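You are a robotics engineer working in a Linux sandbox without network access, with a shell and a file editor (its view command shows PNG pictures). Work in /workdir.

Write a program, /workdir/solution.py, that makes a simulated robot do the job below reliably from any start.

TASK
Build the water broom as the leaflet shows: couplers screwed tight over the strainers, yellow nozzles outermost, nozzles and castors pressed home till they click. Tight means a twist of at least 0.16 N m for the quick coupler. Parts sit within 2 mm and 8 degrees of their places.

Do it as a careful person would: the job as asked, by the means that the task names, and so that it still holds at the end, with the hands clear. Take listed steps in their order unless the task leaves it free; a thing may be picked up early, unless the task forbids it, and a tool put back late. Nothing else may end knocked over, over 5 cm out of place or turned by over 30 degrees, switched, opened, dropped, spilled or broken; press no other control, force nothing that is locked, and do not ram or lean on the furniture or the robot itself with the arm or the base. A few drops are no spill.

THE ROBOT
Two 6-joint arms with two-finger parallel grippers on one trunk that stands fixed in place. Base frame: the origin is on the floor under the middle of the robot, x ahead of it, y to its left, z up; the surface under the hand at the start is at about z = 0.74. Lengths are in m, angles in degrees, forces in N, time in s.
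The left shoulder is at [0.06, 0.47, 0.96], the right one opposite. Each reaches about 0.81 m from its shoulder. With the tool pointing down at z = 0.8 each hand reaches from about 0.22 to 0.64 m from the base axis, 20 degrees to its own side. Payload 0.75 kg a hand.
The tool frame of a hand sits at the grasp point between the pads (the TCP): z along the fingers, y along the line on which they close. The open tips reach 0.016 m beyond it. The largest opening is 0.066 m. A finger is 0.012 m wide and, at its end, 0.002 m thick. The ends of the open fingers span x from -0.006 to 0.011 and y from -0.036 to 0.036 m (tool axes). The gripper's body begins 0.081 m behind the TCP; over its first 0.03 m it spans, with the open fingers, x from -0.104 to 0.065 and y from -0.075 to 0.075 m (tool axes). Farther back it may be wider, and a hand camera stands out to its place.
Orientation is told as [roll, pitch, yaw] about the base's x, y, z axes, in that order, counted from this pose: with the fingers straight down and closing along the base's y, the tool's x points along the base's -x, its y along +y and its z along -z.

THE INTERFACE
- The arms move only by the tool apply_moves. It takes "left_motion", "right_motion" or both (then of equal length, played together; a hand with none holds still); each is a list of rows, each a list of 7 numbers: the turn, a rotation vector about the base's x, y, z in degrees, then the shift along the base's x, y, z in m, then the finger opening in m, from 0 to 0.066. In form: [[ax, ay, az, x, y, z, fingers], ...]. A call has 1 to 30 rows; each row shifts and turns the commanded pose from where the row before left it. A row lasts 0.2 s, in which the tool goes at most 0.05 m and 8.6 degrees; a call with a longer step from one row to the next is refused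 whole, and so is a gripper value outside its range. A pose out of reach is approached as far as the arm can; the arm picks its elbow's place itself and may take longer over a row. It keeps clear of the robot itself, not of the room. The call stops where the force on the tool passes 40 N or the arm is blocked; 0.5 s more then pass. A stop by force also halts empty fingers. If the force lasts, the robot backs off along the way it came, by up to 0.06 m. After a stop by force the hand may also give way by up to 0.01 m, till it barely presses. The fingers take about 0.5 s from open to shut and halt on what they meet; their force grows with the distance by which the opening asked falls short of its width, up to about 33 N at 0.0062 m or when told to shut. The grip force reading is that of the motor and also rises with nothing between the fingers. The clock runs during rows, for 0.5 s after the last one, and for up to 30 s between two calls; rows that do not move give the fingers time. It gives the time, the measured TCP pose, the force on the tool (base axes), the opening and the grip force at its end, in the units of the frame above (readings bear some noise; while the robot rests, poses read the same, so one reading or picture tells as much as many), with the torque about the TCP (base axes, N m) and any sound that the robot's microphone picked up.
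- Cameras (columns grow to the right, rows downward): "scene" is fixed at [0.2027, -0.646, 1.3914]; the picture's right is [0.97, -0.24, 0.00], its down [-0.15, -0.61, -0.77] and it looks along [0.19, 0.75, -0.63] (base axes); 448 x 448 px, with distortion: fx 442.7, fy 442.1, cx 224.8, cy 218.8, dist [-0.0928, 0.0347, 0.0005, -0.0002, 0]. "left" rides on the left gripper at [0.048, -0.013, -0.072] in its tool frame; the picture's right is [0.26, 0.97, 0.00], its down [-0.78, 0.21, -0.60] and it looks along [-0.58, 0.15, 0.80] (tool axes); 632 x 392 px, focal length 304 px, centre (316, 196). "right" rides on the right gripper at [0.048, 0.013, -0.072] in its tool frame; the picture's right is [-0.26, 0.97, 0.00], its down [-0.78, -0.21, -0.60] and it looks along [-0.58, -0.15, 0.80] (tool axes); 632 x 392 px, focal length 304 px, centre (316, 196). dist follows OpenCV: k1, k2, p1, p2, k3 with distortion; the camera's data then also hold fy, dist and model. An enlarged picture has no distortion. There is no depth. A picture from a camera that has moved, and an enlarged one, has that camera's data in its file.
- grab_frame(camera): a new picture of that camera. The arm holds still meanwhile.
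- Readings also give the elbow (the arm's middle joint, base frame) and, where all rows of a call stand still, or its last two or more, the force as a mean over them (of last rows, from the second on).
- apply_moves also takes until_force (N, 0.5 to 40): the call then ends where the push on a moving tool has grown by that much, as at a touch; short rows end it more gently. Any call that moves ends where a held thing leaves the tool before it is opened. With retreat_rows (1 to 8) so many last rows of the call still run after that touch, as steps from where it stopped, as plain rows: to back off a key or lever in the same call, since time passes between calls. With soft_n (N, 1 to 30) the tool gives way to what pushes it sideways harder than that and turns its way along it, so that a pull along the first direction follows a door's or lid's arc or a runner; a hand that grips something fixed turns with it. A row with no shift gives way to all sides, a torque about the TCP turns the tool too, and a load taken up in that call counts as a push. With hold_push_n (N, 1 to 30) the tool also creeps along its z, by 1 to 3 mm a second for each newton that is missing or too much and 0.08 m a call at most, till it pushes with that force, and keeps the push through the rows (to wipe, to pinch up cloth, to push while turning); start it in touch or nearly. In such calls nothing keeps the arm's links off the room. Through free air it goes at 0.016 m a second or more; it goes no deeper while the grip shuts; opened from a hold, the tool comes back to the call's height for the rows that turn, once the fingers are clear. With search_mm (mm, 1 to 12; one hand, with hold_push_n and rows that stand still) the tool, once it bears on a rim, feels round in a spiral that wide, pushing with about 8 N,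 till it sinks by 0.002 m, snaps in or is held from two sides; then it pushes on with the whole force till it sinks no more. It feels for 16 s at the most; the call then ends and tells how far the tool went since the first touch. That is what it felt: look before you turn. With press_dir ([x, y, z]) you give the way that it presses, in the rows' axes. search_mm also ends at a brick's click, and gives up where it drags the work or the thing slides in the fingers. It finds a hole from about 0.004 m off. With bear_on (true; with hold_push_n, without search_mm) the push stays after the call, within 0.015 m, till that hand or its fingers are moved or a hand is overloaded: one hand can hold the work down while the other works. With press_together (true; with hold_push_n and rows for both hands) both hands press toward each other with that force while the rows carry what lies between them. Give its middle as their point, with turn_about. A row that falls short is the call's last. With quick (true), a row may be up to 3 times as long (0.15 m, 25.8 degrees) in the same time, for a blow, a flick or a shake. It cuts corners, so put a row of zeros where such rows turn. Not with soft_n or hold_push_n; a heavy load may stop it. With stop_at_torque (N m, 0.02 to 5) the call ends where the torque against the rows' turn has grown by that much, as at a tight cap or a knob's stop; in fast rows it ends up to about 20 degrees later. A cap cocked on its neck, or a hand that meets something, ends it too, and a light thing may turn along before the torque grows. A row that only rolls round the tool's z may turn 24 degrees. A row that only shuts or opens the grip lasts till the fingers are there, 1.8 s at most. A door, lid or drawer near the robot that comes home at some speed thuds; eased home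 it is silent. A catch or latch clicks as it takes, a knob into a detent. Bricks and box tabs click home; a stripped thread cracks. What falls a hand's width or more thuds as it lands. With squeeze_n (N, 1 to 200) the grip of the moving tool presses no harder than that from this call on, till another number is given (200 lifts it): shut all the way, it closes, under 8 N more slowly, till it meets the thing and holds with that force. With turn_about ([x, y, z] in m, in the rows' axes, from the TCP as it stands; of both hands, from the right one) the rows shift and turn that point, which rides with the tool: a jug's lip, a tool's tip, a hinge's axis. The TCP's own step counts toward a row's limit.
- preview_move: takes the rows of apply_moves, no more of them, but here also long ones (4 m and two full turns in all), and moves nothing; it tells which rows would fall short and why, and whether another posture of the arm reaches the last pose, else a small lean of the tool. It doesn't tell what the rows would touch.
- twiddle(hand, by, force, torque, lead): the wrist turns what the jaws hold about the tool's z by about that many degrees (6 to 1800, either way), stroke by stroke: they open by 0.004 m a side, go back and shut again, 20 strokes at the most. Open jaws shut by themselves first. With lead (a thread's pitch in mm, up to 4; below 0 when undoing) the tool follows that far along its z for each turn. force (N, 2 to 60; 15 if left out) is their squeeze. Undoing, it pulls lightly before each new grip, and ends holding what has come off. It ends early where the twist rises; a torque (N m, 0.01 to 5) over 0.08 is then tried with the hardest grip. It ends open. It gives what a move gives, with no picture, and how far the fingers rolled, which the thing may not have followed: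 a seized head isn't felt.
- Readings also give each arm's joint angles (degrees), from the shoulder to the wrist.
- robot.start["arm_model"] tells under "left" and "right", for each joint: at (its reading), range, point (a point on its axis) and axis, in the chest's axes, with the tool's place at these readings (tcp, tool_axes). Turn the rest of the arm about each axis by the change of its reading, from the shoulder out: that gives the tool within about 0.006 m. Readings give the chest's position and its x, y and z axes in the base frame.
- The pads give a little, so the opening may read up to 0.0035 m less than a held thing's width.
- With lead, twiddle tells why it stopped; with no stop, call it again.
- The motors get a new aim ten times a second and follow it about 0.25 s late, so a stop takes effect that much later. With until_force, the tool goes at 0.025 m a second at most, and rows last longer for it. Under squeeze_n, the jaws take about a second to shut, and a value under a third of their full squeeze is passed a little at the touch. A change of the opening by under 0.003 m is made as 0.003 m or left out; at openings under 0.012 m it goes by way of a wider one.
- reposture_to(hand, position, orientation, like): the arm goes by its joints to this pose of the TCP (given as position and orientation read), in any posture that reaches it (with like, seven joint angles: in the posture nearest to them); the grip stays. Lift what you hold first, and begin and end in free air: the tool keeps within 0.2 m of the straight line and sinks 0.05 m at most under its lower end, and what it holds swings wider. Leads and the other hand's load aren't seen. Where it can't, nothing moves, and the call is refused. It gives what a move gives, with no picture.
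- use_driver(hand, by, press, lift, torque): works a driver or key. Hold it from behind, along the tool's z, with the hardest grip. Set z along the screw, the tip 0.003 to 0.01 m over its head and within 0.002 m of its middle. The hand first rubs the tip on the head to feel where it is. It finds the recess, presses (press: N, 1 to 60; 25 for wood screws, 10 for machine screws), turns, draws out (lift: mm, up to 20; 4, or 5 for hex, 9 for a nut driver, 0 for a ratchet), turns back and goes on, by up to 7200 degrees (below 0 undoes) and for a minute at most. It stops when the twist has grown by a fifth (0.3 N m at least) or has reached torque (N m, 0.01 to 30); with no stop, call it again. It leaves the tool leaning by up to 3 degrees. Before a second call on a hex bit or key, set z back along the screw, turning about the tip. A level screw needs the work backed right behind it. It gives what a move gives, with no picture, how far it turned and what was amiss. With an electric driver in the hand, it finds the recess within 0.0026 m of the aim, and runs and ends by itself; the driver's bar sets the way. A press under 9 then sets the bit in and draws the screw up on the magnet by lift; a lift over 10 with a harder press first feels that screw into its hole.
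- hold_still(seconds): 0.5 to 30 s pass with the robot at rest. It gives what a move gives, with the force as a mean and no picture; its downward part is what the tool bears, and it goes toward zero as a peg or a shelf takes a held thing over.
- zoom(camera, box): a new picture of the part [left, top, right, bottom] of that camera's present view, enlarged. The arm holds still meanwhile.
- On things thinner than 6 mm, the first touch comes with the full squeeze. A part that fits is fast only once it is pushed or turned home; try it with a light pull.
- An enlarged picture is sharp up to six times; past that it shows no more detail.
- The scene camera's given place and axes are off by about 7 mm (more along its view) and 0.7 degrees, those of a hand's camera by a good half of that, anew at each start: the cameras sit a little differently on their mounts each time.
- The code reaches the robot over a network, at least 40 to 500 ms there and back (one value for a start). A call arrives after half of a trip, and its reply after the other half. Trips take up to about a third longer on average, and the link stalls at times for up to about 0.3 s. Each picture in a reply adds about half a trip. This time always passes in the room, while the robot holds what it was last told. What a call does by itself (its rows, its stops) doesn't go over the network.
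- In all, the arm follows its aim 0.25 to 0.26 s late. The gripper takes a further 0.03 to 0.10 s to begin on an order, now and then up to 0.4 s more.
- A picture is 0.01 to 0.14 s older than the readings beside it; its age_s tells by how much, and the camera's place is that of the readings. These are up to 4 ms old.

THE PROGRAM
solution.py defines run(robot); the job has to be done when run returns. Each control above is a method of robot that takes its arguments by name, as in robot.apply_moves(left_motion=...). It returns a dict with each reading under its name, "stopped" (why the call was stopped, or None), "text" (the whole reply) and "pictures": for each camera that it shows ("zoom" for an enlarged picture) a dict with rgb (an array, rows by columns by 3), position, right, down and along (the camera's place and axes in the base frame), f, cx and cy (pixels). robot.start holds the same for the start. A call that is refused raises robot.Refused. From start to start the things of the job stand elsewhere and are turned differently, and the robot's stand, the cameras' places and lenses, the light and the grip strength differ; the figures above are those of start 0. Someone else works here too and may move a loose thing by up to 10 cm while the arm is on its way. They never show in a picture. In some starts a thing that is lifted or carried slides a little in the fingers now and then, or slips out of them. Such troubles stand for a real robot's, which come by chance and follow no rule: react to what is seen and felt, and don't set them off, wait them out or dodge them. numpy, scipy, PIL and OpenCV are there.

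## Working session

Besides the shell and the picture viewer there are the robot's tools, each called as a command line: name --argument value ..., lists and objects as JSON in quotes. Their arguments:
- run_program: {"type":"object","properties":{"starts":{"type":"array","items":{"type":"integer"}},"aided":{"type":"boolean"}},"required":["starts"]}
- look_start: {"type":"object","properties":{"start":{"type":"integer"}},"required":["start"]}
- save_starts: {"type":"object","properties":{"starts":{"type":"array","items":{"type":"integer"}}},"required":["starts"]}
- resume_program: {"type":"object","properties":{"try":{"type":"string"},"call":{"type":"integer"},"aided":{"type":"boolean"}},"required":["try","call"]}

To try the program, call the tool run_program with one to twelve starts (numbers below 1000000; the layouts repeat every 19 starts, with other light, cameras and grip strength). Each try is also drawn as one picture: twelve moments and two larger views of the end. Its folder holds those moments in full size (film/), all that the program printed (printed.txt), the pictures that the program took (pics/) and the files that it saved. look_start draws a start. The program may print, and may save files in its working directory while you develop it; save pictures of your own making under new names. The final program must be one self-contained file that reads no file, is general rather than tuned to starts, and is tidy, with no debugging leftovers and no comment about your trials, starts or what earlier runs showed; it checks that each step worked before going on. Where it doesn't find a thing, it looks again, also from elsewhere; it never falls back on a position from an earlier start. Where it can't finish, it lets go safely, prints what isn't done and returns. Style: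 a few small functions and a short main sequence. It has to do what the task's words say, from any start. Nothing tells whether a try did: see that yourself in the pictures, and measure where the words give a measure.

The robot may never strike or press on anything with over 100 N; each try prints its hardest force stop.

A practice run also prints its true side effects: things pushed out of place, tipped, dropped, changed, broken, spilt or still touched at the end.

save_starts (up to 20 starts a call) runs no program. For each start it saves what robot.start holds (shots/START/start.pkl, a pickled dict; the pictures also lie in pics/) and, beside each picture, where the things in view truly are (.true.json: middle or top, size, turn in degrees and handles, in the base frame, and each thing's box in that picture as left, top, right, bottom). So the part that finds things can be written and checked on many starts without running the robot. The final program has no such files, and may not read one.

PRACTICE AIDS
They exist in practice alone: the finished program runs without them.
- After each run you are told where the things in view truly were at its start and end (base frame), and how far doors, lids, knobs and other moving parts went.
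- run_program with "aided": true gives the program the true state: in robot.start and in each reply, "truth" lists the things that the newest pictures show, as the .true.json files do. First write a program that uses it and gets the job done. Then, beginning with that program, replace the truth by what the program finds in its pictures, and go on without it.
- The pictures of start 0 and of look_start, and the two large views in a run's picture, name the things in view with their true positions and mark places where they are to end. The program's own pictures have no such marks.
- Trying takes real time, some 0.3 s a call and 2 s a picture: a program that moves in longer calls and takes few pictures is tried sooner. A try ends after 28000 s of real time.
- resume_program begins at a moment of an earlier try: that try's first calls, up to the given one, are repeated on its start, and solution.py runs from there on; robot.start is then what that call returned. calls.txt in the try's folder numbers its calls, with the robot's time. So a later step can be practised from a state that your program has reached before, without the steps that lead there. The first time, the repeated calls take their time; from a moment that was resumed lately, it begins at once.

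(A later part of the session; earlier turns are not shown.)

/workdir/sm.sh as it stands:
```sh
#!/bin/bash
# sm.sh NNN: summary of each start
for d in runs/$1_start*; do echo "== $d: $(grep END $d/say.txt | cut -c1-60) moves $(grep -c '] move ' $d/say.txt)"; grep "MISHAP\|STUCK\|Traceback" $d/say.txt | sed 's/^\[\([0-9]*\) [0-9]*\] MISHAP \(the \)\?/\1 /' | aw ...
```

run_program --starts '[0,8]'

```text
start 0: the program ran to its end; ended at 424 s after 233 calls; force stops 0; side effects: none; picture: runs/041_start0/film.png
truly, at the start (base frame, m): jet strainer middle [0.485, 0.117, 0.75], turned 96.0 degrees; jet strainer middle [0.374, 0.276, 0.75], turned 76.0 degrees; jet strainer middle [0.279, -0.112, 0.75], turned -61.0 degrees; jet strainer middle [0.445, -0.008, 0.747], turned -171.0 degrees; height spacer middle [0.41, 0.031, 0.764], turned -53.0 degrees; height spacer middle [0.449, -0.122, 0.764], turned -177.0 degrees; quick coupler middle [0.509, 0.215, 0.753], turned 146.0 degrees; quick coupler middle [0.309, 0.05, 0.753], turned 97.0 degrees; quick coupler middle [0.339, -0.082, 0.753], turned -76.0 degrees; quick coupler middle [0.384, 0.133, 0.77], turned 93.0 degrees; yellow nozzle middle [0.471, -0.004, 0.75], turned 24.0 degrees; green nozzle middle [0.271, -0.044, 0.75], turned 176.0 degrees; green nozzle middle [0.345, -0.248, 0.75], turned -136.0 degrees; yellow nozzle middle [0.408, -0.264, 0.75], turned -82.0 degrees; swivel castor middle [0.28, 0.007, 0.752], turned -150.0 degrees; swivel castor middle [0.522, -0.236, 0.752], turned -103.0 degrees
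truly, at the end (base frame, m): jet strainer middle [0.279, -0.112, 0.75], turned -61.0 degrees; height spacer middle [0.549, 0.146, 0.781], turned 180.0 degrees; quick coupler middle [0.309, 0.05, 0.753], turned 97.0 degrees; quick coupler middle [0.339, -0.082, 0.753], turned -76.0 degrees; green nozzle middle [0.271, -0.044, 0.75], turned 176.0 degrees; green nozzle middle [0.345, -0.248, 0.75], turned -136.0 degrees; yellow nozzle middle [0.408, -0.264, 0.75], turned -82.0 degrees; swivel castor middle [0.549, 0.143, 0.823], turned -90.0 degrees; adjusting knob middle [0.505, 0.53, 0.853], turned -90.0 degrees

start 8: the program ran to its end; ended at 458 s after 227 calls; force stops 0; side effects: none; picture: runs/041_start8/film.png
truly, at the start (base frame, m): jet strainer middle [0.329, 0.091, 0.75], turned -51.0 degrees; jet strainer middle [0.586, 0.382, 0.75], turned 49.0 degrees; jet strainer middle [0.484, 0.146, 0.75], turned 102.0 degrees; jet strainer middle [0.536, 0.366, 0.75], turned 145.0 degrees; height spacer middle [0.436, 0.429, 0.747], turned 43.0 degrees; height spacer middle [0.306, 0.244, 0.747], turned 16.0 degrees; quick coupler middle [0.482, 0.278, 0.753], turned 9.0 degrees; quick coupler middle [0.294, 0.026, 0.753], turned -178.0 degrees; quick coupler middle [0.319, 0.172, 0.753], turned -149.0 degrees; quick coupler middle [0.349, -0.061, 0.753], turned -101.0 degrees; yellow nozzle middle [0.481, -0.006, 0.75], turned -28.0 degrees; green nozzle middle [0.477, 0.341, 0.75], turned 55.0 degrees; green nozzle middle [0.356, 0.034, 0.75], turned -54.0 degrees; yellow nozzle middle [0.286, -0.036, 0.75], turned 31.0 degrees; swivel castor middle [0.414, 0.124, 0.763], turned 160.0 degrees; swivel castor middle [0.384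, 0.188, 0.769], turned 131.0 degrees
truly, at the end (base frame, m): jet strainer middle [0.329, 0.091, 0.75], turned -51.0 degrees; jet strainer middle [0.586, 0.382, 0.75], turned 49.0 degrees; jet strainer middle [0.484, 0.146, 0.75], turned 102.0 degrees; jet strainer middle [0.536, 0.366, 0.75], turned 145.0 degrees; height spacer middle [0.55, -0.005, 0.781], turned -62.0 degrees; height spacer middle [0.55, 0.294, 0.781], turned 132.0 degrees; quick coupler middle [0.482, 0.278, 0.753], turned 9.0 degrees; quick coupler middle [0.294, 0.026, 0.753], turned -178.0 degrees; quick coupler middle [0.319, 0.172, 0.753], turned -149.0 degrees; quick coupler middle [0.349, -0.061, 0.753], turned -101.0 degrees; yellow nozzle middle [0.481, -0.006, 0.75], turned -28.0 degrees; green nozzle middle [0.477, 0.341, 0.75], turned 55.0 degrees; green nozzle middle [0.356, 0.034, 0.75], turned -54.0 degrees; yellow nozzle middle [0.286, -0.036, 0.75], turned 31.0 degrees; swivel castor middle [0.55, 0.292, 0.823], turned -87.0 degrees; swivel castor middle [0.55, -0.009, 0.823], turned -91.0 degrees
```

```bash
cd /workdir; ./sm.sh 041; for s in 0 8; do sed -n '/checkpoint 16/,$p' runs/041_start$s/say.txt | grep -v "  go " | sed 's/  */ /g; s/\[ /[/g; s/ \]/]/g' | cut -c1-120 | head -24; done
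```

```text
== runs/041_start0: [233 424] END 0 423.6 cpu 59.749500023 moves 5
== runs/041_start8: [227 458] END 0 457.7 cpu 64.129722597 moves 6
   castor lies otherwise than it was seen: 125
[176 329] checkpoint 16
[176 329] skew 179.5
[180 340] look castor 1.08 [0.2 -0.3 0.2 -0.1 0.1 -0.1] at [-0.1 -149.9 46.4] [-0.1 -0. 10.] bench True 0.83 576 1 [0.2 
[183 345] width 36.7 want 38.0
[184 347] TEXT heard: pop
[184 347] swivel 22 w 37.1 twist -0.04 [5. 3.5 -0.5] [0.4 0.4 -0.2 2.2 0.6 -0.6]
[185 348] swivel 45 w 37.1 twist 0.02 [-1.5 -1.7 1.8] [1.1 1. -0.1 1.7 0.8 0.9]
[186 349] swivel 67 w 37.1 twist -0.03 [-2.9 -1.4 1.5] [0.8 1.8 -0. 1.3 0.7 1.6]
[187 350] swivel 90 w 37.1 twist -0.09 [-5.2 -1.4 1.6] [0.8 2.6 -0.4 1.5 0.4 1.6]
[190 353] look castor 1.1 [-0.1 0.5 85.7 -0.4 -0.5 0.9] at [-0.5 -150.4 47.4] [0.1 0. 10.] bench True 0.71 997 1 [-0.2 1
[190 353] skew 93.6
[193 359] look castor 1.02 [0.3 -1.4 -0.3 -0.1 0.4 0.8] at [-0.6 -150. 48.1] [-0.2 -0. 10.] bench True 0.76 403 1 [0.3 -
[198 368] width 21.8 want 22.8
[199 369] swivel 23 w 21.8 twist -0.04 [2.6 2.2 0.5] [0.7 0.4 -0.2 2.9 0.3 0.8]
[200 370] swivel 47 w 21.8 twist -0.02 [-4.7 -2.4 4.2] [0.8 1.2 -0.3 1.7 0.9 0.9]
[201 372] swivel 70 w 21.8 twist -0.07 [-3.3 -1.4 2.4] [1.2 1.8 -0.2 0.9 1.3 1.5]
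[202 373] swivel 94 w 21.8 twist -0.1 [-4.6 -0.4 0.5] [0.5 2.4 -0.1 0.9 1.5 1.9]
[205 375] look castor 0.84 [-0.8 1. 92.9 0.2 -0.5 -0.6] at [-0.4 -150.4 47.5] [0.1 0. 10.] bench True 0.72 1019 1 [-0.2 
[205 375] skew 1.0
[205 375] skew 178.6
[209 385] look castor 0.93 [-0.8 0.1 -0.9 0.2 0.3 0.8] at [0.2 150.3 47.3] [0. 0.1 10.] bench True 0.77 1065 1 [0. -0.2 
[212 390] width 21.8 want 22.8
[213 392] TEXT heard: pop
[213 392] swivel 23 w 22.2 twist -0.07 [4.1 -1.8 0.] [0.3 -0.3 -0.3 0.5 -0.4 0.2]
[155 320] checkpoint 16
[155 320] skew 175.8
[158 326] look castor 1.06 [0. -0.3 -1.4 -0.4 -0.1 0.3] at [-0.4 149.9 46.8] [-0.1 -0. 10.] bench True 0.81 583 1 [-0.1 
[161 334] width 36.6 want 38.0
[162 335] TEXT heard: pop
[162 335] swivel -22 w 36.9 twist 0.04 [3.1 -0.7 0.6] [-0.4 0.3 0.1 1.2 -0. -1.3]
[163 336] swivel -44 w 36.9 twist 0.01 [-2.1 1.2 -0.5] [-0.9 0.8 -0.1 0.9 0.9 -0.8]
[164 338] swivel -66 w 36.9 twist 0.04 [-3.8 1.5 1.1] [-1.4 1.1 0.1 1.3 1. 0.5]
[165 339] swivel -89 w 36.9 twist 0.04 [-4.5 0.8 1.3] [-1.3 1.9 -0. 2.1 1.3 0.7]
[168 342] look castor 1.04 [0.5 0.6 -86.8 0.4 1. 1.2] at [0. 150.9 48.] [-0. -0.1 10.] bench True 0.73 945 1 [0.4 0.1 0.
[168 342] skew -96.0
[171 349] look castor 1.0 [-0.5 -1.2 -0.1 -0.8 -0.7 0.9] at [-0.7 150.2 49.] [-0.2 0. 10.] bench True 0.69 541 12 [-0.4 
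[175 359] width 21.9 want 22.8
[176 360] swivel -24 w 21.9 twist -0.0 [3.2 -1.5 1.5] [-0.4 0.1 0. 0.2 0.4 0.3]
[177 362] swivel -48 w 21.9 twist 0.07 [-3. 1.5 1.7] [-1.1 0.7 0. -0.2 1.5 0.6]
[178 363] swivel -72 w 21.9 twist 0.05 [-3. 1. 2.] [-1. 1.1 0.2 0.2 1.4 0.6]
[179 364] swivel -96 w 21.9 twist 0.08 [-2.3 0.1 2.2] [-1.3 1.5 0.2 0.6 2. 0.6]
[182 367] look castor 0.95 [0.9 0.7 -93.4 1.1 0.6 -0.6] at [0.4 150.8 48.3] [0. 0. 10.] bench True 0.7 988 12 [0.7 0.5 0
[182 367] skew -2.5
[182 367] skew -180.0
[186 380] look castor 0.95 [0.5 0.3 -1. -0.2 -0.5 0.4] at [-0.2 -150.5 46.9] [0.1 -0.1 10.] bench True 0.81 980 1 [0.1 -
[191 390] width 22.0 want 22.8
[192 391] TEXT heard: pop
[192 391] swivel -22 w 22.1 twist 0.04 [5. 4.5 -0.5] [-0.3 -0.5 0.5 0.3 0.4 0.4]
```

```bash
cd /workdir && ls && wc -l *.py && cat work.py
```

```text
an1.py
an2.py
an3.py
an4.py
an5.py
an6.py
an7.py
an8.py
arm.py
b.txt
ba.py
bak3
bak5
bak8
bak9
barcal.py
barcal2.py
barcal3.pkl
barcal3.py
barviews.pkl
build.py
ck.py
dev.py
e1.py
e10.py
e11.py
e12.py
e13.py
e14.py
e2.py
e3.py
e4.py
e5.py
e6.py
e7.py
e8.py
e9.py
exp_base.py
fing.py
geo.py
k1.py
k2.py
k3.py
lay.py
lg.sh
lib0.py
lib1.py
main.py
mk.sh
models.py
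mont.py
ov.py
ov1.py
ov2.py
partcal.py
partcal2.py
partcal3.py
partviews.pkl
partviews2.pkl
pics
plan.py
r1.txt
r4.txt
rec.py
reg1.py
reg2.py
reg_011_start1.pkl
reg_011_start4.pkl
rp.py
runs
s_a.txt
s_b.txt
scene.py
see.py
shots
show.py
sim.py
sm.sh
solution.py
start0
t1.pkl
t1.py
t10.py
t11.py
t12.py
t13.py
t14.py
t15.py
t16.py
t17.py
t18.py
t19.py
t2.pkl
t2.py
t20.py
t21.py
t22.py
t23.py
t24.py
t25.py
t26.py
t27.py
t28.py
t3.py
t4.py
t40.py
t41.py
t42.py
t43.py
t44.py
t45.py
t5.py
t6.py
t7.py
t8.py
t9.py
task.py
top.py
v
work.py
zooms.pkl
    22 an1.py
    17 an2.py
    17 an3.py
    20 an4.py
    21 an5.py
    18 an6.py
    14 an7.py
    16 an8.py
   247 arm.py
    33 ba.py
    44 barcal.py
    29 barcal2.py
    40 barcal3.py
     7 build.py
    23 ck.py
    58 dev.py
    34 e1.py
    22 e10.py
    24 e11.py
    10 e12.py
    10 e13.py
    29 e14.py
    16 e2.py
    20 e3.py
    19 e4.py
    17 e5.py
    34 e6.py
    41 e7.py
     7 e8.py
     8 e9.py
    25 exp_base.py
    28 fing.py
   286 geo.py
    24 k1.py
    10 k2.py
    13 k3.py
    15 lay.py
    22 lib0.py
    71 lib1.py
    36 main.py
   115 models.py
    42 mont.py
    21 ov.py
    16 ov1.py
    16 ov2.py
    60 partcal.py
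    10 partcal2.py
    21 partcal3.py
   307 plan.py
    43 rec.py
    29 reg1.py
    25 reg2.py
    22 rp.py
   242 scene.py
    85 see.py
    13 show.py
    30 sim.py
  1892 solution.py
    16 t1.py
    23 t10.py
    20 t11.py
     9 t12.py
     6 t13.py
    11 t14.py
    12 t15.py
     1 t16.py
    25 t17.py
    16 t18.py
    15 t19.py
    23 t2.py
    16 t20.py
    20 t21.py
     9 t22.py
    17 t23.py
    17 t24.py
    18 t25.py
     4 t26.py
     9 t27.py
    18 t28.py
    17 t3.py
    13 t4.py
     7 t40.py
    10 t41.py
     8 t42.py
    19 t43.py
     8 t44.py
    17 t45.py
    17 t5.py
    33 t6.py
    37 t7.py
    17 t8.py
    18 t9.py
   138 task.py
    22 top.py
   403 work.py
  5525 total
from task import *


# ---------------------------------------------------------------- handling the parts

FAIR = 0.72
PITCH, TURNS = 1.41 * MM, 3.3
SNUG, TIGHT = 0.21, 0.28
TRAIL = -90 * DEG
Visit = collections.namedtuple("Visit", "arm seat tool clicks")


def tolerance(leaning, shifting, rising=None, turning=None):
    return np.r_[np.array([leaning, leaning, turning or 3 * leaning]) * DEG,
                 np.array([shifting, shifting, rising or shifting]) * MM]


def offset(T, seat):
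    """How far beside and above seat a part at T is, and how much it leans against it."""
    return np.linalg.norm((T - seat)[:2, 3]), T[2, 3] - seat[2, 3], angle(T[:3, 2], seat[:3, 2])


def present_grasp(arm):
    return Grasp(9, arm, arm.held.hold, 0, inv(arm.grip), 0)


def back_off(arm, opening):
    opening = min(max(opening, arm.width + 8 * MM * (arm.opening == 0)), WIDE)
    arm.follow([opening] + arm.line(arm.tool @ pose(-UP * BACK_OFF), 0.01), rest=True, onward=True)


def shut(arm, girth):
    arm.follow([2 * girth + 4 * MM, 2 * girth - MM, 0.0], onward=True)
    say('  width', round(arm.width * 1e3, 1), 'want', round(2e3 * girth, 1))
    return -6.5 * MM < arm.width - 2 * girth < 1.2 * MM


def push_home(arm, kind, seat):
    """Takes a fresh grip, so that the part stands straight, and presses harder and harder till there is a click."""
    clicks, start = arm.clicks, arm.tool
    if not shut(arm, kind.holds[0].girth):
        return
    for force in range(2, kind.push + 1, 2):
        played = arm.bear(seat[:3, 3], force)
        aside, above, _ = offset(arm.tool, start)
        say('  push', force, np.array(arm.reply[arm.hand + '_force']), gap(arm.tool, start) * U6, arm.reply.get('heard'))
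        if not played or arm.clicks > clicks or aside > 4 * MM or above < kind.home - kind.rest - 4 * MM:
            break
    arm.bear(seat[:3, 3], 0, 1)


class Job(Survey):
    visit = None

    def look_at(self, arm, part, *others):
        """The evidence for a part near its last known pose or one of the others, and its pose."""
        kind, view = part.kind, View(arm, self.parts)
        pic = arm.enlarged(view.pic, part.centre, 0.6 * kind.height + 0.012)
        rolls = kind.rolls if kind is COUPLER else [0]
        poses = [T @ pose(R=turn(UP * a)) for T in (part.T, *others) for a in rolls]
        score, T = view.locate(pic, part, poses, spread(4, 4), np.inf)
        say('  look', kind.name, round(float(score), 2), gap(T, part.T) * U6, 'at', T[:3, 3] * 1e3, T[:3, 2] * 10, 'bench', view.sure, round(float(view.share), 2), view.count, view.moved[0], view.moved[1] * U6)
        if score < LIKELY and not part.seated:
            anew, _, pose_ = recognise(pic, arm.camera, [kind], support(part.centre), arm.table, view.free(pic), view.screens())
            say('  anew', round(float(anew), 2), pose_ is not None and gap(pose_, part.T) * U6)
            if anew > score + 0.05:
                return anew, pose_
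        return score, T

    def inspect(self, arm, point=None):
        """Sees where the camera is and how the held part lies in the fingers. Gives the evidence for that."""
        part, kind = arm.held, arm.held.kind
        self.check_hold(arm)
        view = View(arm, self.parts)
        middle, radius = apply(arm.tool @ arm.grip, UP * kind.height / 2), 0.5 * kind.height + 0.008
        if point is not None:
            middle, radius = (middle + point) / 2, radius + np.linalg.norm(middle - point) / 2
        pic = arm.enlarged(view.pic, middle, radius)
        slides = [shifted(about(UP * 0.008, EY * a * DEG), np.array([x, 0, z]) * MM)
                  for a, x, z in itertools.product((0, -20, 20), (0, -6, 6), (0, -6, 6))]
        freedom = np.kron(np.eye(2), inv(arm.mount)[:3, :3]) * np.r_[np.array([1.5, 6, 1.5]) * DEG, 3 * MM, 0.7 * MM, 3 * MM]
        score, T = view.locate(pic, part, [arm.tool @ slide @ arm.grip for slide in slides], freedom, FAIR)
        say('  inhand', round(float(score), 2), gap(inv(arm.tool) @ T, arm.grip) * U6, 'w', round(arm.width * 1e3, 1), 'bench', view.sure, round(float(view.share), 2), view.count, view.moved[0], view.moved[1] * U6)
        if score > POSSIBLE:
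            arm.grip = inv(arm.tool) @ T
        if point is not None:
            view.refine(pic)
        return score

    def pick(self, move, least):
        """Takes a part, once it is seen from close by with the evidence least."""
        part, grasp = move.part, move.grasp
        arm, hold, kind, planned = grasp.arm, grasp.hold, part.kind, part.T
        part.failed.append(planned @ grasp.G)
        self.go(arm, planned @ grasp.G @ pose(-UP * BACK_OFF), grasp.opening)
        score, part.T = self.look_at(arm, part)
        if score < least:
            part.T = planned
            self.forget(part)
            raise Mishap(f"the {kind.name} is no longer where it was")
        goal = (part.T if kind is CASTOR else frame(part.T[:3, 3], part.T[:3, 2], planned[:3, 0])) @ grasp.G
        part.score, change = max(score, part.score), gap(goal, planned @ grasp.G)
        if np.linalg.norm(change[:3]) > 15 * DEG or np.linalg.norm(change[3:]) > 0.008:
            part.failed.pop()
            raise Mishap(f"the {kind.name} lies otherwise than it was seen")
        arm.follow(arm.line(goal, 0.008), rest=True)
        arm.settle(goal, tolerance(3, 1.2), 3)
        say('  settled', gap(goal, arm.tool) * U6, np.array(arm.reply[arm.hand + '_force']))
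        if np.linalg.norm(gap(goal, arm.tool)[3:]) > 4 * MM or not shut(arm, hold.girth):
            back_off(arm, grasp.opening)
            raise Mishap(f"the fingers did not get hold of the {kind.name}")
        arm.held, arm.grip, part.hold = part, inv(arm.tool) @ part.T, hold
        arm.grip[1, 3] -= apply(arm.grip, (hold.trail, 0, hold.height))[1]
        arm.follow(arm.line(shifted(arm.tool, UP * 0.03), 0.01))
        if self.inspect(arm) < POSSIBLE:
            raise Mishap(f"the {kind.name} lies badly in the fingers")
        part.failed.clear()

    def let_go(self, arm, press=False):
        part = arm.held
        part.T, arm.held = arm.tool @ arm.grip, None
        if press:
            push_home(arm, part.kind, part.T)
        back_off(arm, 2 * part.hold.girth + 9 * MM)

    def put_down(self, arm, planner):
        """Leaves the held part at a free place from which it can be taken well."""
        part = arm.held
        worth, _, T = planner.rest(part, [present_grasp(arm)])
        if T is None:
            raise Stuck(f"there is no place to put the {part.kind.name} down")
        say('put down', part.kind.name, T[:3, 3] * 1e3, T[:3, 2], round(worth, 2))
        self.go(arm, shifted(T, UP * 0.02) @ inv(arm.grip))
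        self.inspect(arm)
        arm.settle(shifted(T, UP * 0.006) @ inv(arm.grip), tolerance(2, 2), 2)
        arm.follow(arm.line(shifted(T, -UP * 0.002) @ inv(arm.grip), 0.003), rest=True)
        say('  down', gap(arm.tool @ arm.grip, T) * U6, np.array(arm.reply[arm.hand + '_force']))
        self.let_go(arm)
        part.moves += 1

    def insert(self, arm, planner):
        """Sets the held part into or over what takes it."""
        kind, obstacles = arm.held.kind, planner.round_seat(planner.others(arm.held))
        worth, seat = setting(present_grasp(arm), seatings(kind, planner.y, 5), obstacles)
        if worth < -3.5:
            raise Mishap(f"the {kind.name} cannot be fitted as it lies in the fingers")
        mouth = shifted(seat, UP * (kind.mouth - kind.home))
        self.go(arm, shifted(mouth, UP * 0.02) @ inv(arm.grip))
        self.visit = Visit(arm, seat, seat @ inv(arm.grip), arm.clicks)
        for _ in range(6):
            if self.inspect(arm, mouth[:3, 3] - UP * 0.004) < POSSIBLE:
                break
            aside, above, lean = offset(arm.tool @ arm.grip, mouth)
            say('  foot', ((arm.tool @ arm.grip) - mouth)[:3, 3] * 1e3, 'lean', round(lean / DEG, 1), np.array(arm.reply[arm.hand + '_force']))
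            if aside < 8 * MM and above < 0.7 * (kind.rest - kind.mouth):
                return
            if aside > 3 * MM or above > -2 * MM:
                if above < 1.5 * MM:
                    arm.follow(arm.line(shifted(arm.tool, UP * (5 * MM - above)), 0.005))
                above = 3 * MM
            goal = shifted(mouth, UP * above) @ inv(arm.grip)
            arm.settle(goal, tolerance(1.5, 1, 1.5, 1.5 if kind is CASTOR else None), 4)
            say('  aligned', gap(goal, arm.tool) * U6)
            if aside < 9 * MM and lean < 8 * DEG:
                arm.seek()
        raise Mishap(f"the {kind.name} did not go onto its seat")

    def occupant(self, kind, higher=0.0):
        """The part that sits on the seat last visited, if a look shows one or it was heard to click."""
        arm, seat, tool, clicks = self.visit
        rest, girth = shifted(seat, UP * (kind.rest - kind.home)), kind.holds[0].girth
        hover = shifted(tool, UP * (kind.rest - kind.home + higher)) @ pose(-UP * BACK_OFF)
        if np.linalg.norm((arm.tool - hover)[:3, 3]) > 0.015 or arm.width < 2 * girth:
            self.go(arm, hover, 2 * girth + 9 * MM)
        if not any(p.kind is kind and p.distance(seat[:3, 3]) < 0.015 for p in self.parts):
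            self.parts.append(Part(kind, rest))
        part = min((p for p in self.parts if p.kind is kind), key=lambda p: p.distance(seat[:3, 3]))
        part.seated = False
        cocked = [shifted(about(rest[:3, 3], heading(a) * 12 * DEG) @ rest, UP * 2 * MM) for a in HEADINGS[::6]]
        part.score, part.T = self.look_at(arm, part, rest, seat, *cocked)
        if part.score < FAIR and kind.push and arm.clicks > clicks:
            part.score, part.T = 1.0, seat
        aside, above, lean = offset(part.T, rest)
        if part.score < POSSIBLE:
            self.forget(part, seat[:3, 3])
        elif aside < 8 * MM and above < 4.5 * MM and lean < 20 * DEG:
            part.score, part.seated = 1.0, True
            return part

    def click(self, part):
        """Makes sure that a part on its seat has clicked home, and presses it again if it has not."""
        (arm, seat, tool, clicks), kind = self.visit, part.kind
        above = offset(part.T, seat)[1]
        if arm.clicks == clicks or above > 3.5 * MM:
            goal = shifted(tool, UP * max(above, 0))
            arm.follow(arm.line(goal, 0.008), rest=True)
            if arm.settle(goal, tolerance(3, 1.5)):
                push_home(arm, kind, seat)
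            back_off(arm, 2 * kind.holds[0].girth + 9 * MM)
            raise Mishap(f"the {kind.name} had not clicked home")

    def around(self, part):
        return Obstacles([p for p in self.parts if p.distance(part.centre) > 0.01])

    def sweeps(self, part, height, depth, ease):
        return list(sweeps(self.arms, np.r_[part.T[:2, 3], height], depth, ease, self.around(part)))

    def see_seated(self, arm, part, turns=(0,)):
        """Looks at a part on its seat, which may have turned by one of the angles."""
        score, T = self.look_at(arm, part, *(upright(part.T, a) for a in turns))
        if score < POSSIBLE or offset(T, part.T)[0] > 6 * MM:
            raise Mishap(f"the {part.kind.name} is not seen on its seat")
        part.T = T

    def enter(self, sweep, part, azimuth):
        """Brings the open fingers round a coupler."""
        arm = sweep.arm
        self.go(arm, sweep.at(sweep.door) @ pose(-UP * BACK_OFF), TURNING_OPENING)
        self.see_seated(arm, part)
        sweep.point = np.r_[part.T[:2, 3], sweep.point[2]]
        arm.follow(arm.line(sweep.at(sweep.door), 0.008) + sweep.path(sweep.door, azimuth), rest=True)

    def leave(self, sweep, azimuth):
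        arm, door = sweep.arm, sweep.at(sweep.door)
        arm.follow([TURNING_OPENING] + sweep.path(azimuth, sweep.door) + arm.line(door @ pose(-UP * BACK_OFF), 0.01, door),
                   rest=True, onward=True)

    def stroke(self, sweep, start, span):
        """Grips a coupler's sleeve and turns it clockwise bit by bit. Gives where that ended, and if the twist rose."""
        arm, path = sweep.arm, [0.0] + sweep.path(start, start - span, 1.5 * MM)
        arm.settle(sweep.at(start), tolerance(2, 1.5), 2)
        for steps in np.array_split(np.arange(len(path)), max(len(path) // 4, 1)):
            arm.follow([path[k] for k in steps], onward=True)
            say('  stroke', steps[-1], 'w', round(arm.width * 1e3, 1), 'twist', round(arm.twist(sweep.point), 2), np.array(arm.reply[arm.hand + '_force']), np.array(arm.reply[arm.hand + '_torque']) * 100, gap(arm.tool, sweep.at(start - span * steps[-1] / (len(path) - 1))) * U6)
            snug = arm.twist(sweep.point) > SNUG
            if snug or arm.width < COUPLER.holds[0].girth * 1.7:
                break
        return start - span * steps[-1] / (len(path) - 1), snug

    def spin(self, part, turns, jammed):
        """Runs a coupler down its thread, and tells whether the twist rose. One that is jammed or cocked is first
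        turned back, which sets it straight."""
        sweep = max(self.sweeps(part, min(part.T[2, 3], COUPLER.rest) + 0.0245, DEPTHS[0], 4.5), default=None,
                    key=lambda s: min(s.hi - s.lo, 130) - abs(s.tilt - 42) + 15 * (not s.arm.parked))
        if sweep is None or sweep.hi - sweep.lo < 20:
            raise Stuck("there is no room to turn the coupler")
        arm, span = sweep.arm, min(sweep.hi - sweep.lo, 120)
        start = (sweep.hi + sweep.lo + span) / 2
        say('spin', arm.hand, 'tilt', sweep.tilt, sweep.lo, sweep.hi, 'door', sweep.door, 'turns', round(turns, 2))
        azimuth = start - span * (jammed or angle(part.T[:3, 2], UP) > 6 * DEG)
        self.enter(sweep, part, azimuth)
        if azimuth < start:
            arm.follow([0.0] + sweep.path(azimuth, start) + [TURNING_OPENING], rest=True, onward=True)
        for count in range(int(np.ceil(turns * 360 / (span - 2)))):
            if count:
                arm.follow([TURNING_OPENING] + sweep.path(azimuth, start), rest=True, onward=True)
            azimuth, snug = self.stroke(sweep, start, span)
            if snug:
                break
        self.leave(sweep, azimuth)
        self.see_seated(arm, part)
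        return snug

    def tighten(self, part):
        """Takes a coupler by two flats of its hexagon and turns it on. Tells whether it took the full twist."""
        flats = np.arctan2(part.T[1, 0], part.T[0, 0]) / DEG + np.arange(-270, 271, 60)
        options = [(late / 16 + abs(s.tilt - 48) / 15 + abs(a - s.door) / 100 + 0.7 * s.arm.parked
                    - min(s.arm.ease(s.at(a - late - 6)), 10) / 5, s, a - late)
                   for s in self.sweeps(part, 0.0435, DEPTHS[1], 2) for a in flats for late in (0, 6, 12, 18, 24)
                   if s.lo + 10 <= a - late <= s.hi]
        if not options:
            raise Stuck("there is no room to tighten the coupler")
        _, sweep, start = min(options, key=lambda o: o[0])
        arm = sweep.arm
        say('tighten', arm.hand, 'tilt', sweep.tilt, sweep.lo, sweep.hi, 'door', sweep.door, 'start', round(start), 'flat', round(flats[5]))
        self.enter(sweep, part, start)
        arm.follow(sweep.path(start, start - 7), onward=True)
        friction = arm.twist(sweep.point)
        arm.follow(sweep.path(start - 7, start), rest=True)
        arm.settle(sweep.at(start), tolerance(1.5, 1.2), 3)
        arm.follow([0.0], onward=True)
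        say('  hex', 'friction', round(friction, 2), 'w', round(arm.width * 1e3, 1), 'twist', round(arm.twist(sweep.point), 2))
        for azimuth in start - 1.25 * np.arange(1, 14):
            arm.follow(sweep.path(azimuth + 1.25, azimuth), onward=True)
            twist = arm.twist(sweep.point) - friction
            say('  hex', round(azimuth), 'w', round(arm.width * 1e3, 1), 'twist', round(twist, 2), np.array(arm.reply[arm.hand + '_force']), gap(arm.tool, sweep.at(azimuth)) * U6)
            if twist > TIGHT:
                break
        self.leave(sweep, azimuth)
        return twist > TIGHT

    def screw(self, part):
        left, snug = TURNS, False
        for _ in range(8):
            try:
                snug = self.spin(part, np.clip(left + 0.3, 0.6, TURNS), snug and left > 2.5)
                left = (part.T[2, 3] - COUPLER.home) / PITCH
                if left < (1.3 if snug else 0.6) and self.tighten(part):
                    return
            except Mishap as mishap:
                say('MISHAP', mishap)
                report(f"{mishap}; trying again")
        raise Stuck("the coupler could not be screwed tight")

    def turn_wheel(self, part, grasp, by):
        arm, G = grasp.arm, grasp.G
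        goal = upright(part.T, by)
        self.go(arm, upright(part.T) @ G @ pose(-UP * BACK_OFF), grasp.opening)
        self.see_seated(arm, part)
        start, by = upright(part.T), gap(goal, upright(part.T))[2]
        arm.follow(arm.line(start @ G, 0.008), rest=True)
        arm.settle(start @ G, tolerance(2, 1.2), 3)
        if shut(arm, grasp.hold.girth):
            for angles in np.array_split(np.linspace(0, by, 13)[1:], 4):
                arm.follow([arm.joints(upright(start, a) @ G) for a in angles], onward=True)
                say('  swivel', round(angles[-1] / DEG), 'w', round(arm.width * 1e3, 1), 'twist', round(arm.twist(start[:3, 3]), 2), np.array(arm.reply[arm.hand + '_force']), gap(arm.tool, upright(start, angles[-1]) @ G) * U6)
                if abs(arm.twist(start[:3, 3])) > TIGHT:
                    break
        turned = gap(arm.tool, start @ G)[2]
        back_off(arm, grasp.opening)
        self.see_seated(arm, part, (turned, turned + np.pi))

    def swivel(self, part):
        """Turns a fitted castor till its wheel trails the way that the leaflet shows."""
        for _ in range(6):
            skew = gap(pose(R=turn(UP * TRAIL)), upright(part.T))[2]
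            say('skew', round(skew / DEG, 1))
            if abs(skew) < 4 * DEG:
                return
            ways = list(swivels(self.arms, upright(part.T), skew, self.around(part)))
            if not ways:
                break
            try:
                self.turn_wheel(part, *max(ways, key=lambda way: way[0].merit))
            except Mishap as mishap:
                say('MISHAP', mishap)
                report(f"{mishap}; trying again")
        raise Stuck("a castor's wheel could not be turned to where the leaflet shows it")

    def bring(self, planner, least):
        """Makes one move toward the planner's seat, and tells whether that has brought a part there."""
        kind = planner.kind
        if self.hints or not any(p.kind is kind and not p.seated and p.score > LIKELY for p in self.parts):
            self.hunt([kind])
        move = planner.best()
        if move is None or move.merit < -7.5:
            for part in [p for p in self.parts if not p.seated and (p.kind is kind or p.failed)]:
                self.forget(part)
            raise Mishap(f"no {kind.name} was found that can be taken")
        part, arm = move.part, move.grasp.arm
        say('move', part.kind.name, part.centre * 1e3, part.T[:3, 2], arm.hand, 'tilt', round(move.grasp.tilt / DEG), 'direct', move.direct, 'merit', round(move.merit, 2))
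        self.pick(move, least)
        if move.direct:
            self.insert(arm, planner)
            self.let_go(arm, press=kind.push and arm.clicks == self.visit.clicks)
        return move.direct

    def attempt(self, kind, y, least):
        """Goes on with fitting a part of the kind at y, and tells whether it is fitted now."""
        planner = Planner(self.arms, self.parts, kind, y)
        for arm in self.arms:
            if arm.held:
                self.put_down(arm, planner)
        part = self.visit and self.occupant(kind, 0.025)
        if not part:
            self.visit = None
            if not self.bring(planner, least):
                return False
            part = self.occupant(kind)
        if not part:
            raise Mishap(f"the {kind.name} does not sit on its seat")
        if kind.push:
            self.click(part)
        if kind is COUPLER:
            self.screw(part)
        part.T, self.visit = frame(self.visit.seat[:3, 3], UP, part.T[:3, 0]), None
        return True

    def mount(self, kind, y):
        for tries in range(14):
            try:
                if self.attempt(kind, y, max(FAIR - 0.025 * tries, POSSIBLE)):
                    return
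            except Mishap as mishap:
                say('MISHAP', mishap)
                report(f"{mishap}; trying again")
        raise Stuck(f"a {kind.name} could not be fitted")

    def stand_clear(self):
        """Puts down what is held and takes both hands away."""
        for arm in self.arms:
            if arm.held:
                try:
                    self.put_down(arm, Planner(self.arms, self.parts, None, 0))
                except Stuck as why:
                    print(why)
            if arm.held:
                T = arm.tool @ arm.grip
                arm.follow(arm.line(shifted(arm.tool, UP * (support(T[:3, 3])[2] - arm.held.kind.lowest(T))), 0.004))
                self.let_go(arm)
        for arm in self.arms:
            if not arm.parked:
                self.park(arm)
```

```bash
cd /workdir && cat main.py e14.py mk.sh build.py rec.py; grep -c pop runs/040_start*/say.txt
```

```text
def steps(job):
    """The leaflet's steps in order, each a kind of part and its place along the bar. The ports nearest to the
    robot's middle come first, so that a hand can come in from the free side."""
    middle = np.mean([arm.root[1, 3] for arm in job.arms])
    ports = sorted(PORTS, key=lambda y: abs(y * MM - middle))
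    return ([(STRAINER, y) for y in ports] + [(COUPLER, y) for y in ports]
            + [(YELLOW if y in (PORTS[0], PORTS[-1]) else GREEN, y) for y in ports]
            + [(SPACER, y) for y in PINS] + [(CASTOR, y) for y in PINS])


def run(robot):
    job = begin(robot, RESUME)
    to_do = steps(job)
    try:
        if not RESUME:
            job.find_bench()
            for _ in range(2):
                job.hunt(KINDS)
            job.to_do = steps(job)
        to_do = job.to_do
        while to_do:
            checkpoint(job, 16 - len(to_do))
            job.mount(*to_do[0])
            to_do.pop(0)
    except (Stuck, robot.Refused) as why:
        say('STUCK', why)
        print(f"Stopped: {why}. Not done:", len(to_do))
    except Exception:
        import traceback
        say('Traceback', traceback.format_exc())
        print('CRASH')
    job.stand_clear()
    say('END', len(to_do), REC.time, 'cpu', time.process_time())


RESUME = None
def steps(job):
    """The leaflet's steps in order, each a kind of part and its place along the bar. The ports nearest to the
    robot's middle come first, so that a hand can come in from the free side."""
    middle = np.mean([arm.root[1, 3] for arm in job.arms])
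    ports = sorted(PORTS, key=lambda y: abs(y * MM - middle))
    return ([(STRAINER, y) for y in ports] + [(COUPLER, y) for y in ports]
            + [(YELLOW if y in (PORTS[0], PORTS[-1]) else GREEN, y) for y in ports]
            + [(SPACER, y) for y in PINS] + [(CASTOR, y) for y in PINS])


def run(robot):
    job = begin(robot, None)
    try:
        job.find_bench()
        job.hunt([SPACER, CASTOR])
        job.to_do = to_do = steps(job)[-4:]
        while to_do:
            checkpoint(job, 16 - len(to_do))
            job.mount(*to_do[0])
            to_do.pop(0)
        checkpoint(job, 16)
        for part in job.parts:
            if part.kind is CASTOR and part.seated:
                job.swivel(part)
    except (Stuck, robot.Refused) as why:
        say('STUCK', why)
        print(f"Stopped: {why}.")
    job.stand_clear()
    say('END', len(to_do), REC.time, 'cpu', time.process_time())
#!/bin/bash
cd /workdir && python3 build.py geo.py models.py see.py arm.py scene.py plan.py task.py work.py rec.py "$@" && python3 -c "import ast;ast.parse(open('solution.py').read())"
import sys,re
out=[]
for f in sys.argv[1:]:
    s=open(f).read()
    s=re.sub(r'(?m)^from (geo|models|arm|see|scene|plan|task|work|rec) import \*\n','',s)
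    out.append(s.strip('\n')+'\n')
open('solution.py','w').write('\n\n'.join(out))
import pickle, time, os
np.set_printoptions(linewidth=200, suppress=True, precision=1)
U6 = np.array([1 / DEG] * 3 + [1e3] * 3)
class Rec:
    def __init__(s, robot):
        s.r = robot; s.start = robot.start; s.Refused = robot.Refused; s.f = open('log.pk', 'wb'); s.n = 0; s.truth = None
        s.note('start', {}, robot.start)
    def note(s, n, k, r, dt=0):
        r = dict(r); r['pictures'] = {c: dict(p, rgb=None, jpg=cv2.imencode('.jpg', p['rgb'], [cv2.IMWRITE_JPEG_QUALITY, 97])[1]) for c, p in r.get('pictures', {}).items()}
        r['n'] = s.n; r['arms'] = {a.hand: (a.tool, a.q, a.mount, a.width, a.held and a.held.kind.name, a.grip) for a in JOB.arms} if JOB else None
        s.truth = r.get('truth') or s.truth; s.time = r.get('time') or getattr(s, 'time', 0)
        pickle.dump((n, k, r, dt), s.f); s.f.flush()
    def __getattr__(s, n):
        f = getattr(s.r, n)
        def g(**k):
            t = time.time(); r = f(**k); s.n += 1; s.note(n, k, r, time.time() - t)
            for line in r.get('text', '').split('\n'):
                if n not in ('grab_frame', 'zoom') and not line.startswith(('time', 'left_', 'right_', 'chest', 'left joints', 'right joints')) and line.strip(): say('   TEXT', line[:110])
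            return r
        return g
JOB = None
def say(*a):
    print(f'[{REC.n} {REC.time:.0f}]', *a, file=LOG, flush=True)
def checkpoint(job, label):
    say('checkpoint', label)
    arms = [{k: (job.parts.index(v) if k == 'held' and v is not None else v) for k, v in vars(a).items() if k not in ('robot', 'reply')} for a in job.arms]
    pickle.dump(dict(n=REC.n, arms=arms, parts=[dict(vars(p), kind=p.kind.name, hold=p.kind.holds.index(p.hold)) for p in job.parts],
                     rest={k: [(a.name, b) for a, b in v] if k == 'to_do' else v for k, v in vars(job).items() if k not in ('arms', 'parts', 'robot')}), open(f'ck_{label}.pkl', 'wb'))
def restore(robot, run, label):
    S = pickle.load(open(f'/workdir/runs/{run}/ck_{label}.pkl', 'rb')); job = Job.__new__(Job); REC.n = S['n']
    job.parts = []; job.arms = []; vars(job).update(S['rest']); job.robot = robot
    job.to_do = [([k for k in KINDS if k.name == a][0], b) for a, b in job.to_do]
    for d in S['parts']:
        p = Part([k for k in KINDS if k.name == d['kind']][0], d['T']); vars(p).update({k: v for k, v in d.items() if k != 'kind'}); p.hold = p.kind.holds[d.get('hold', 0)]; job.parts.append(p)
    for d in S['arms']:
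        a = Arm.__new__(Arm); vars(a).update(d); a.robot = robot; a.reply = robot.start; a.held = None if d['held'] is None else job.parts[d['held']]; job.arms.append(a)
    return job
def begin(robot, resume=None):
    global REC, LOG, JOB
    LOG = open('say.txt', 'w'); REC = Rec(robot)
    JOB = restore(REC, *resume) if resume else Job(REC)
    return JOB
def report(*a): pass
runs/040_start77/say.txt:0
runs/040_start78/say.txt:1
runs/040_start80/say.txt:0
runs/040_start83/say.txt:0
runs/040_start84/say.txt:0
runs/040_start85/say.txt:0
runs/040_start87/say.txt:0
runs/040_start89/say.txt:0
runs/040_start91/say.txt:0
runs/040_start92/say.txt:0
runs/040_start93/say.txt:0
runs/040_start94/say.txt:0
```

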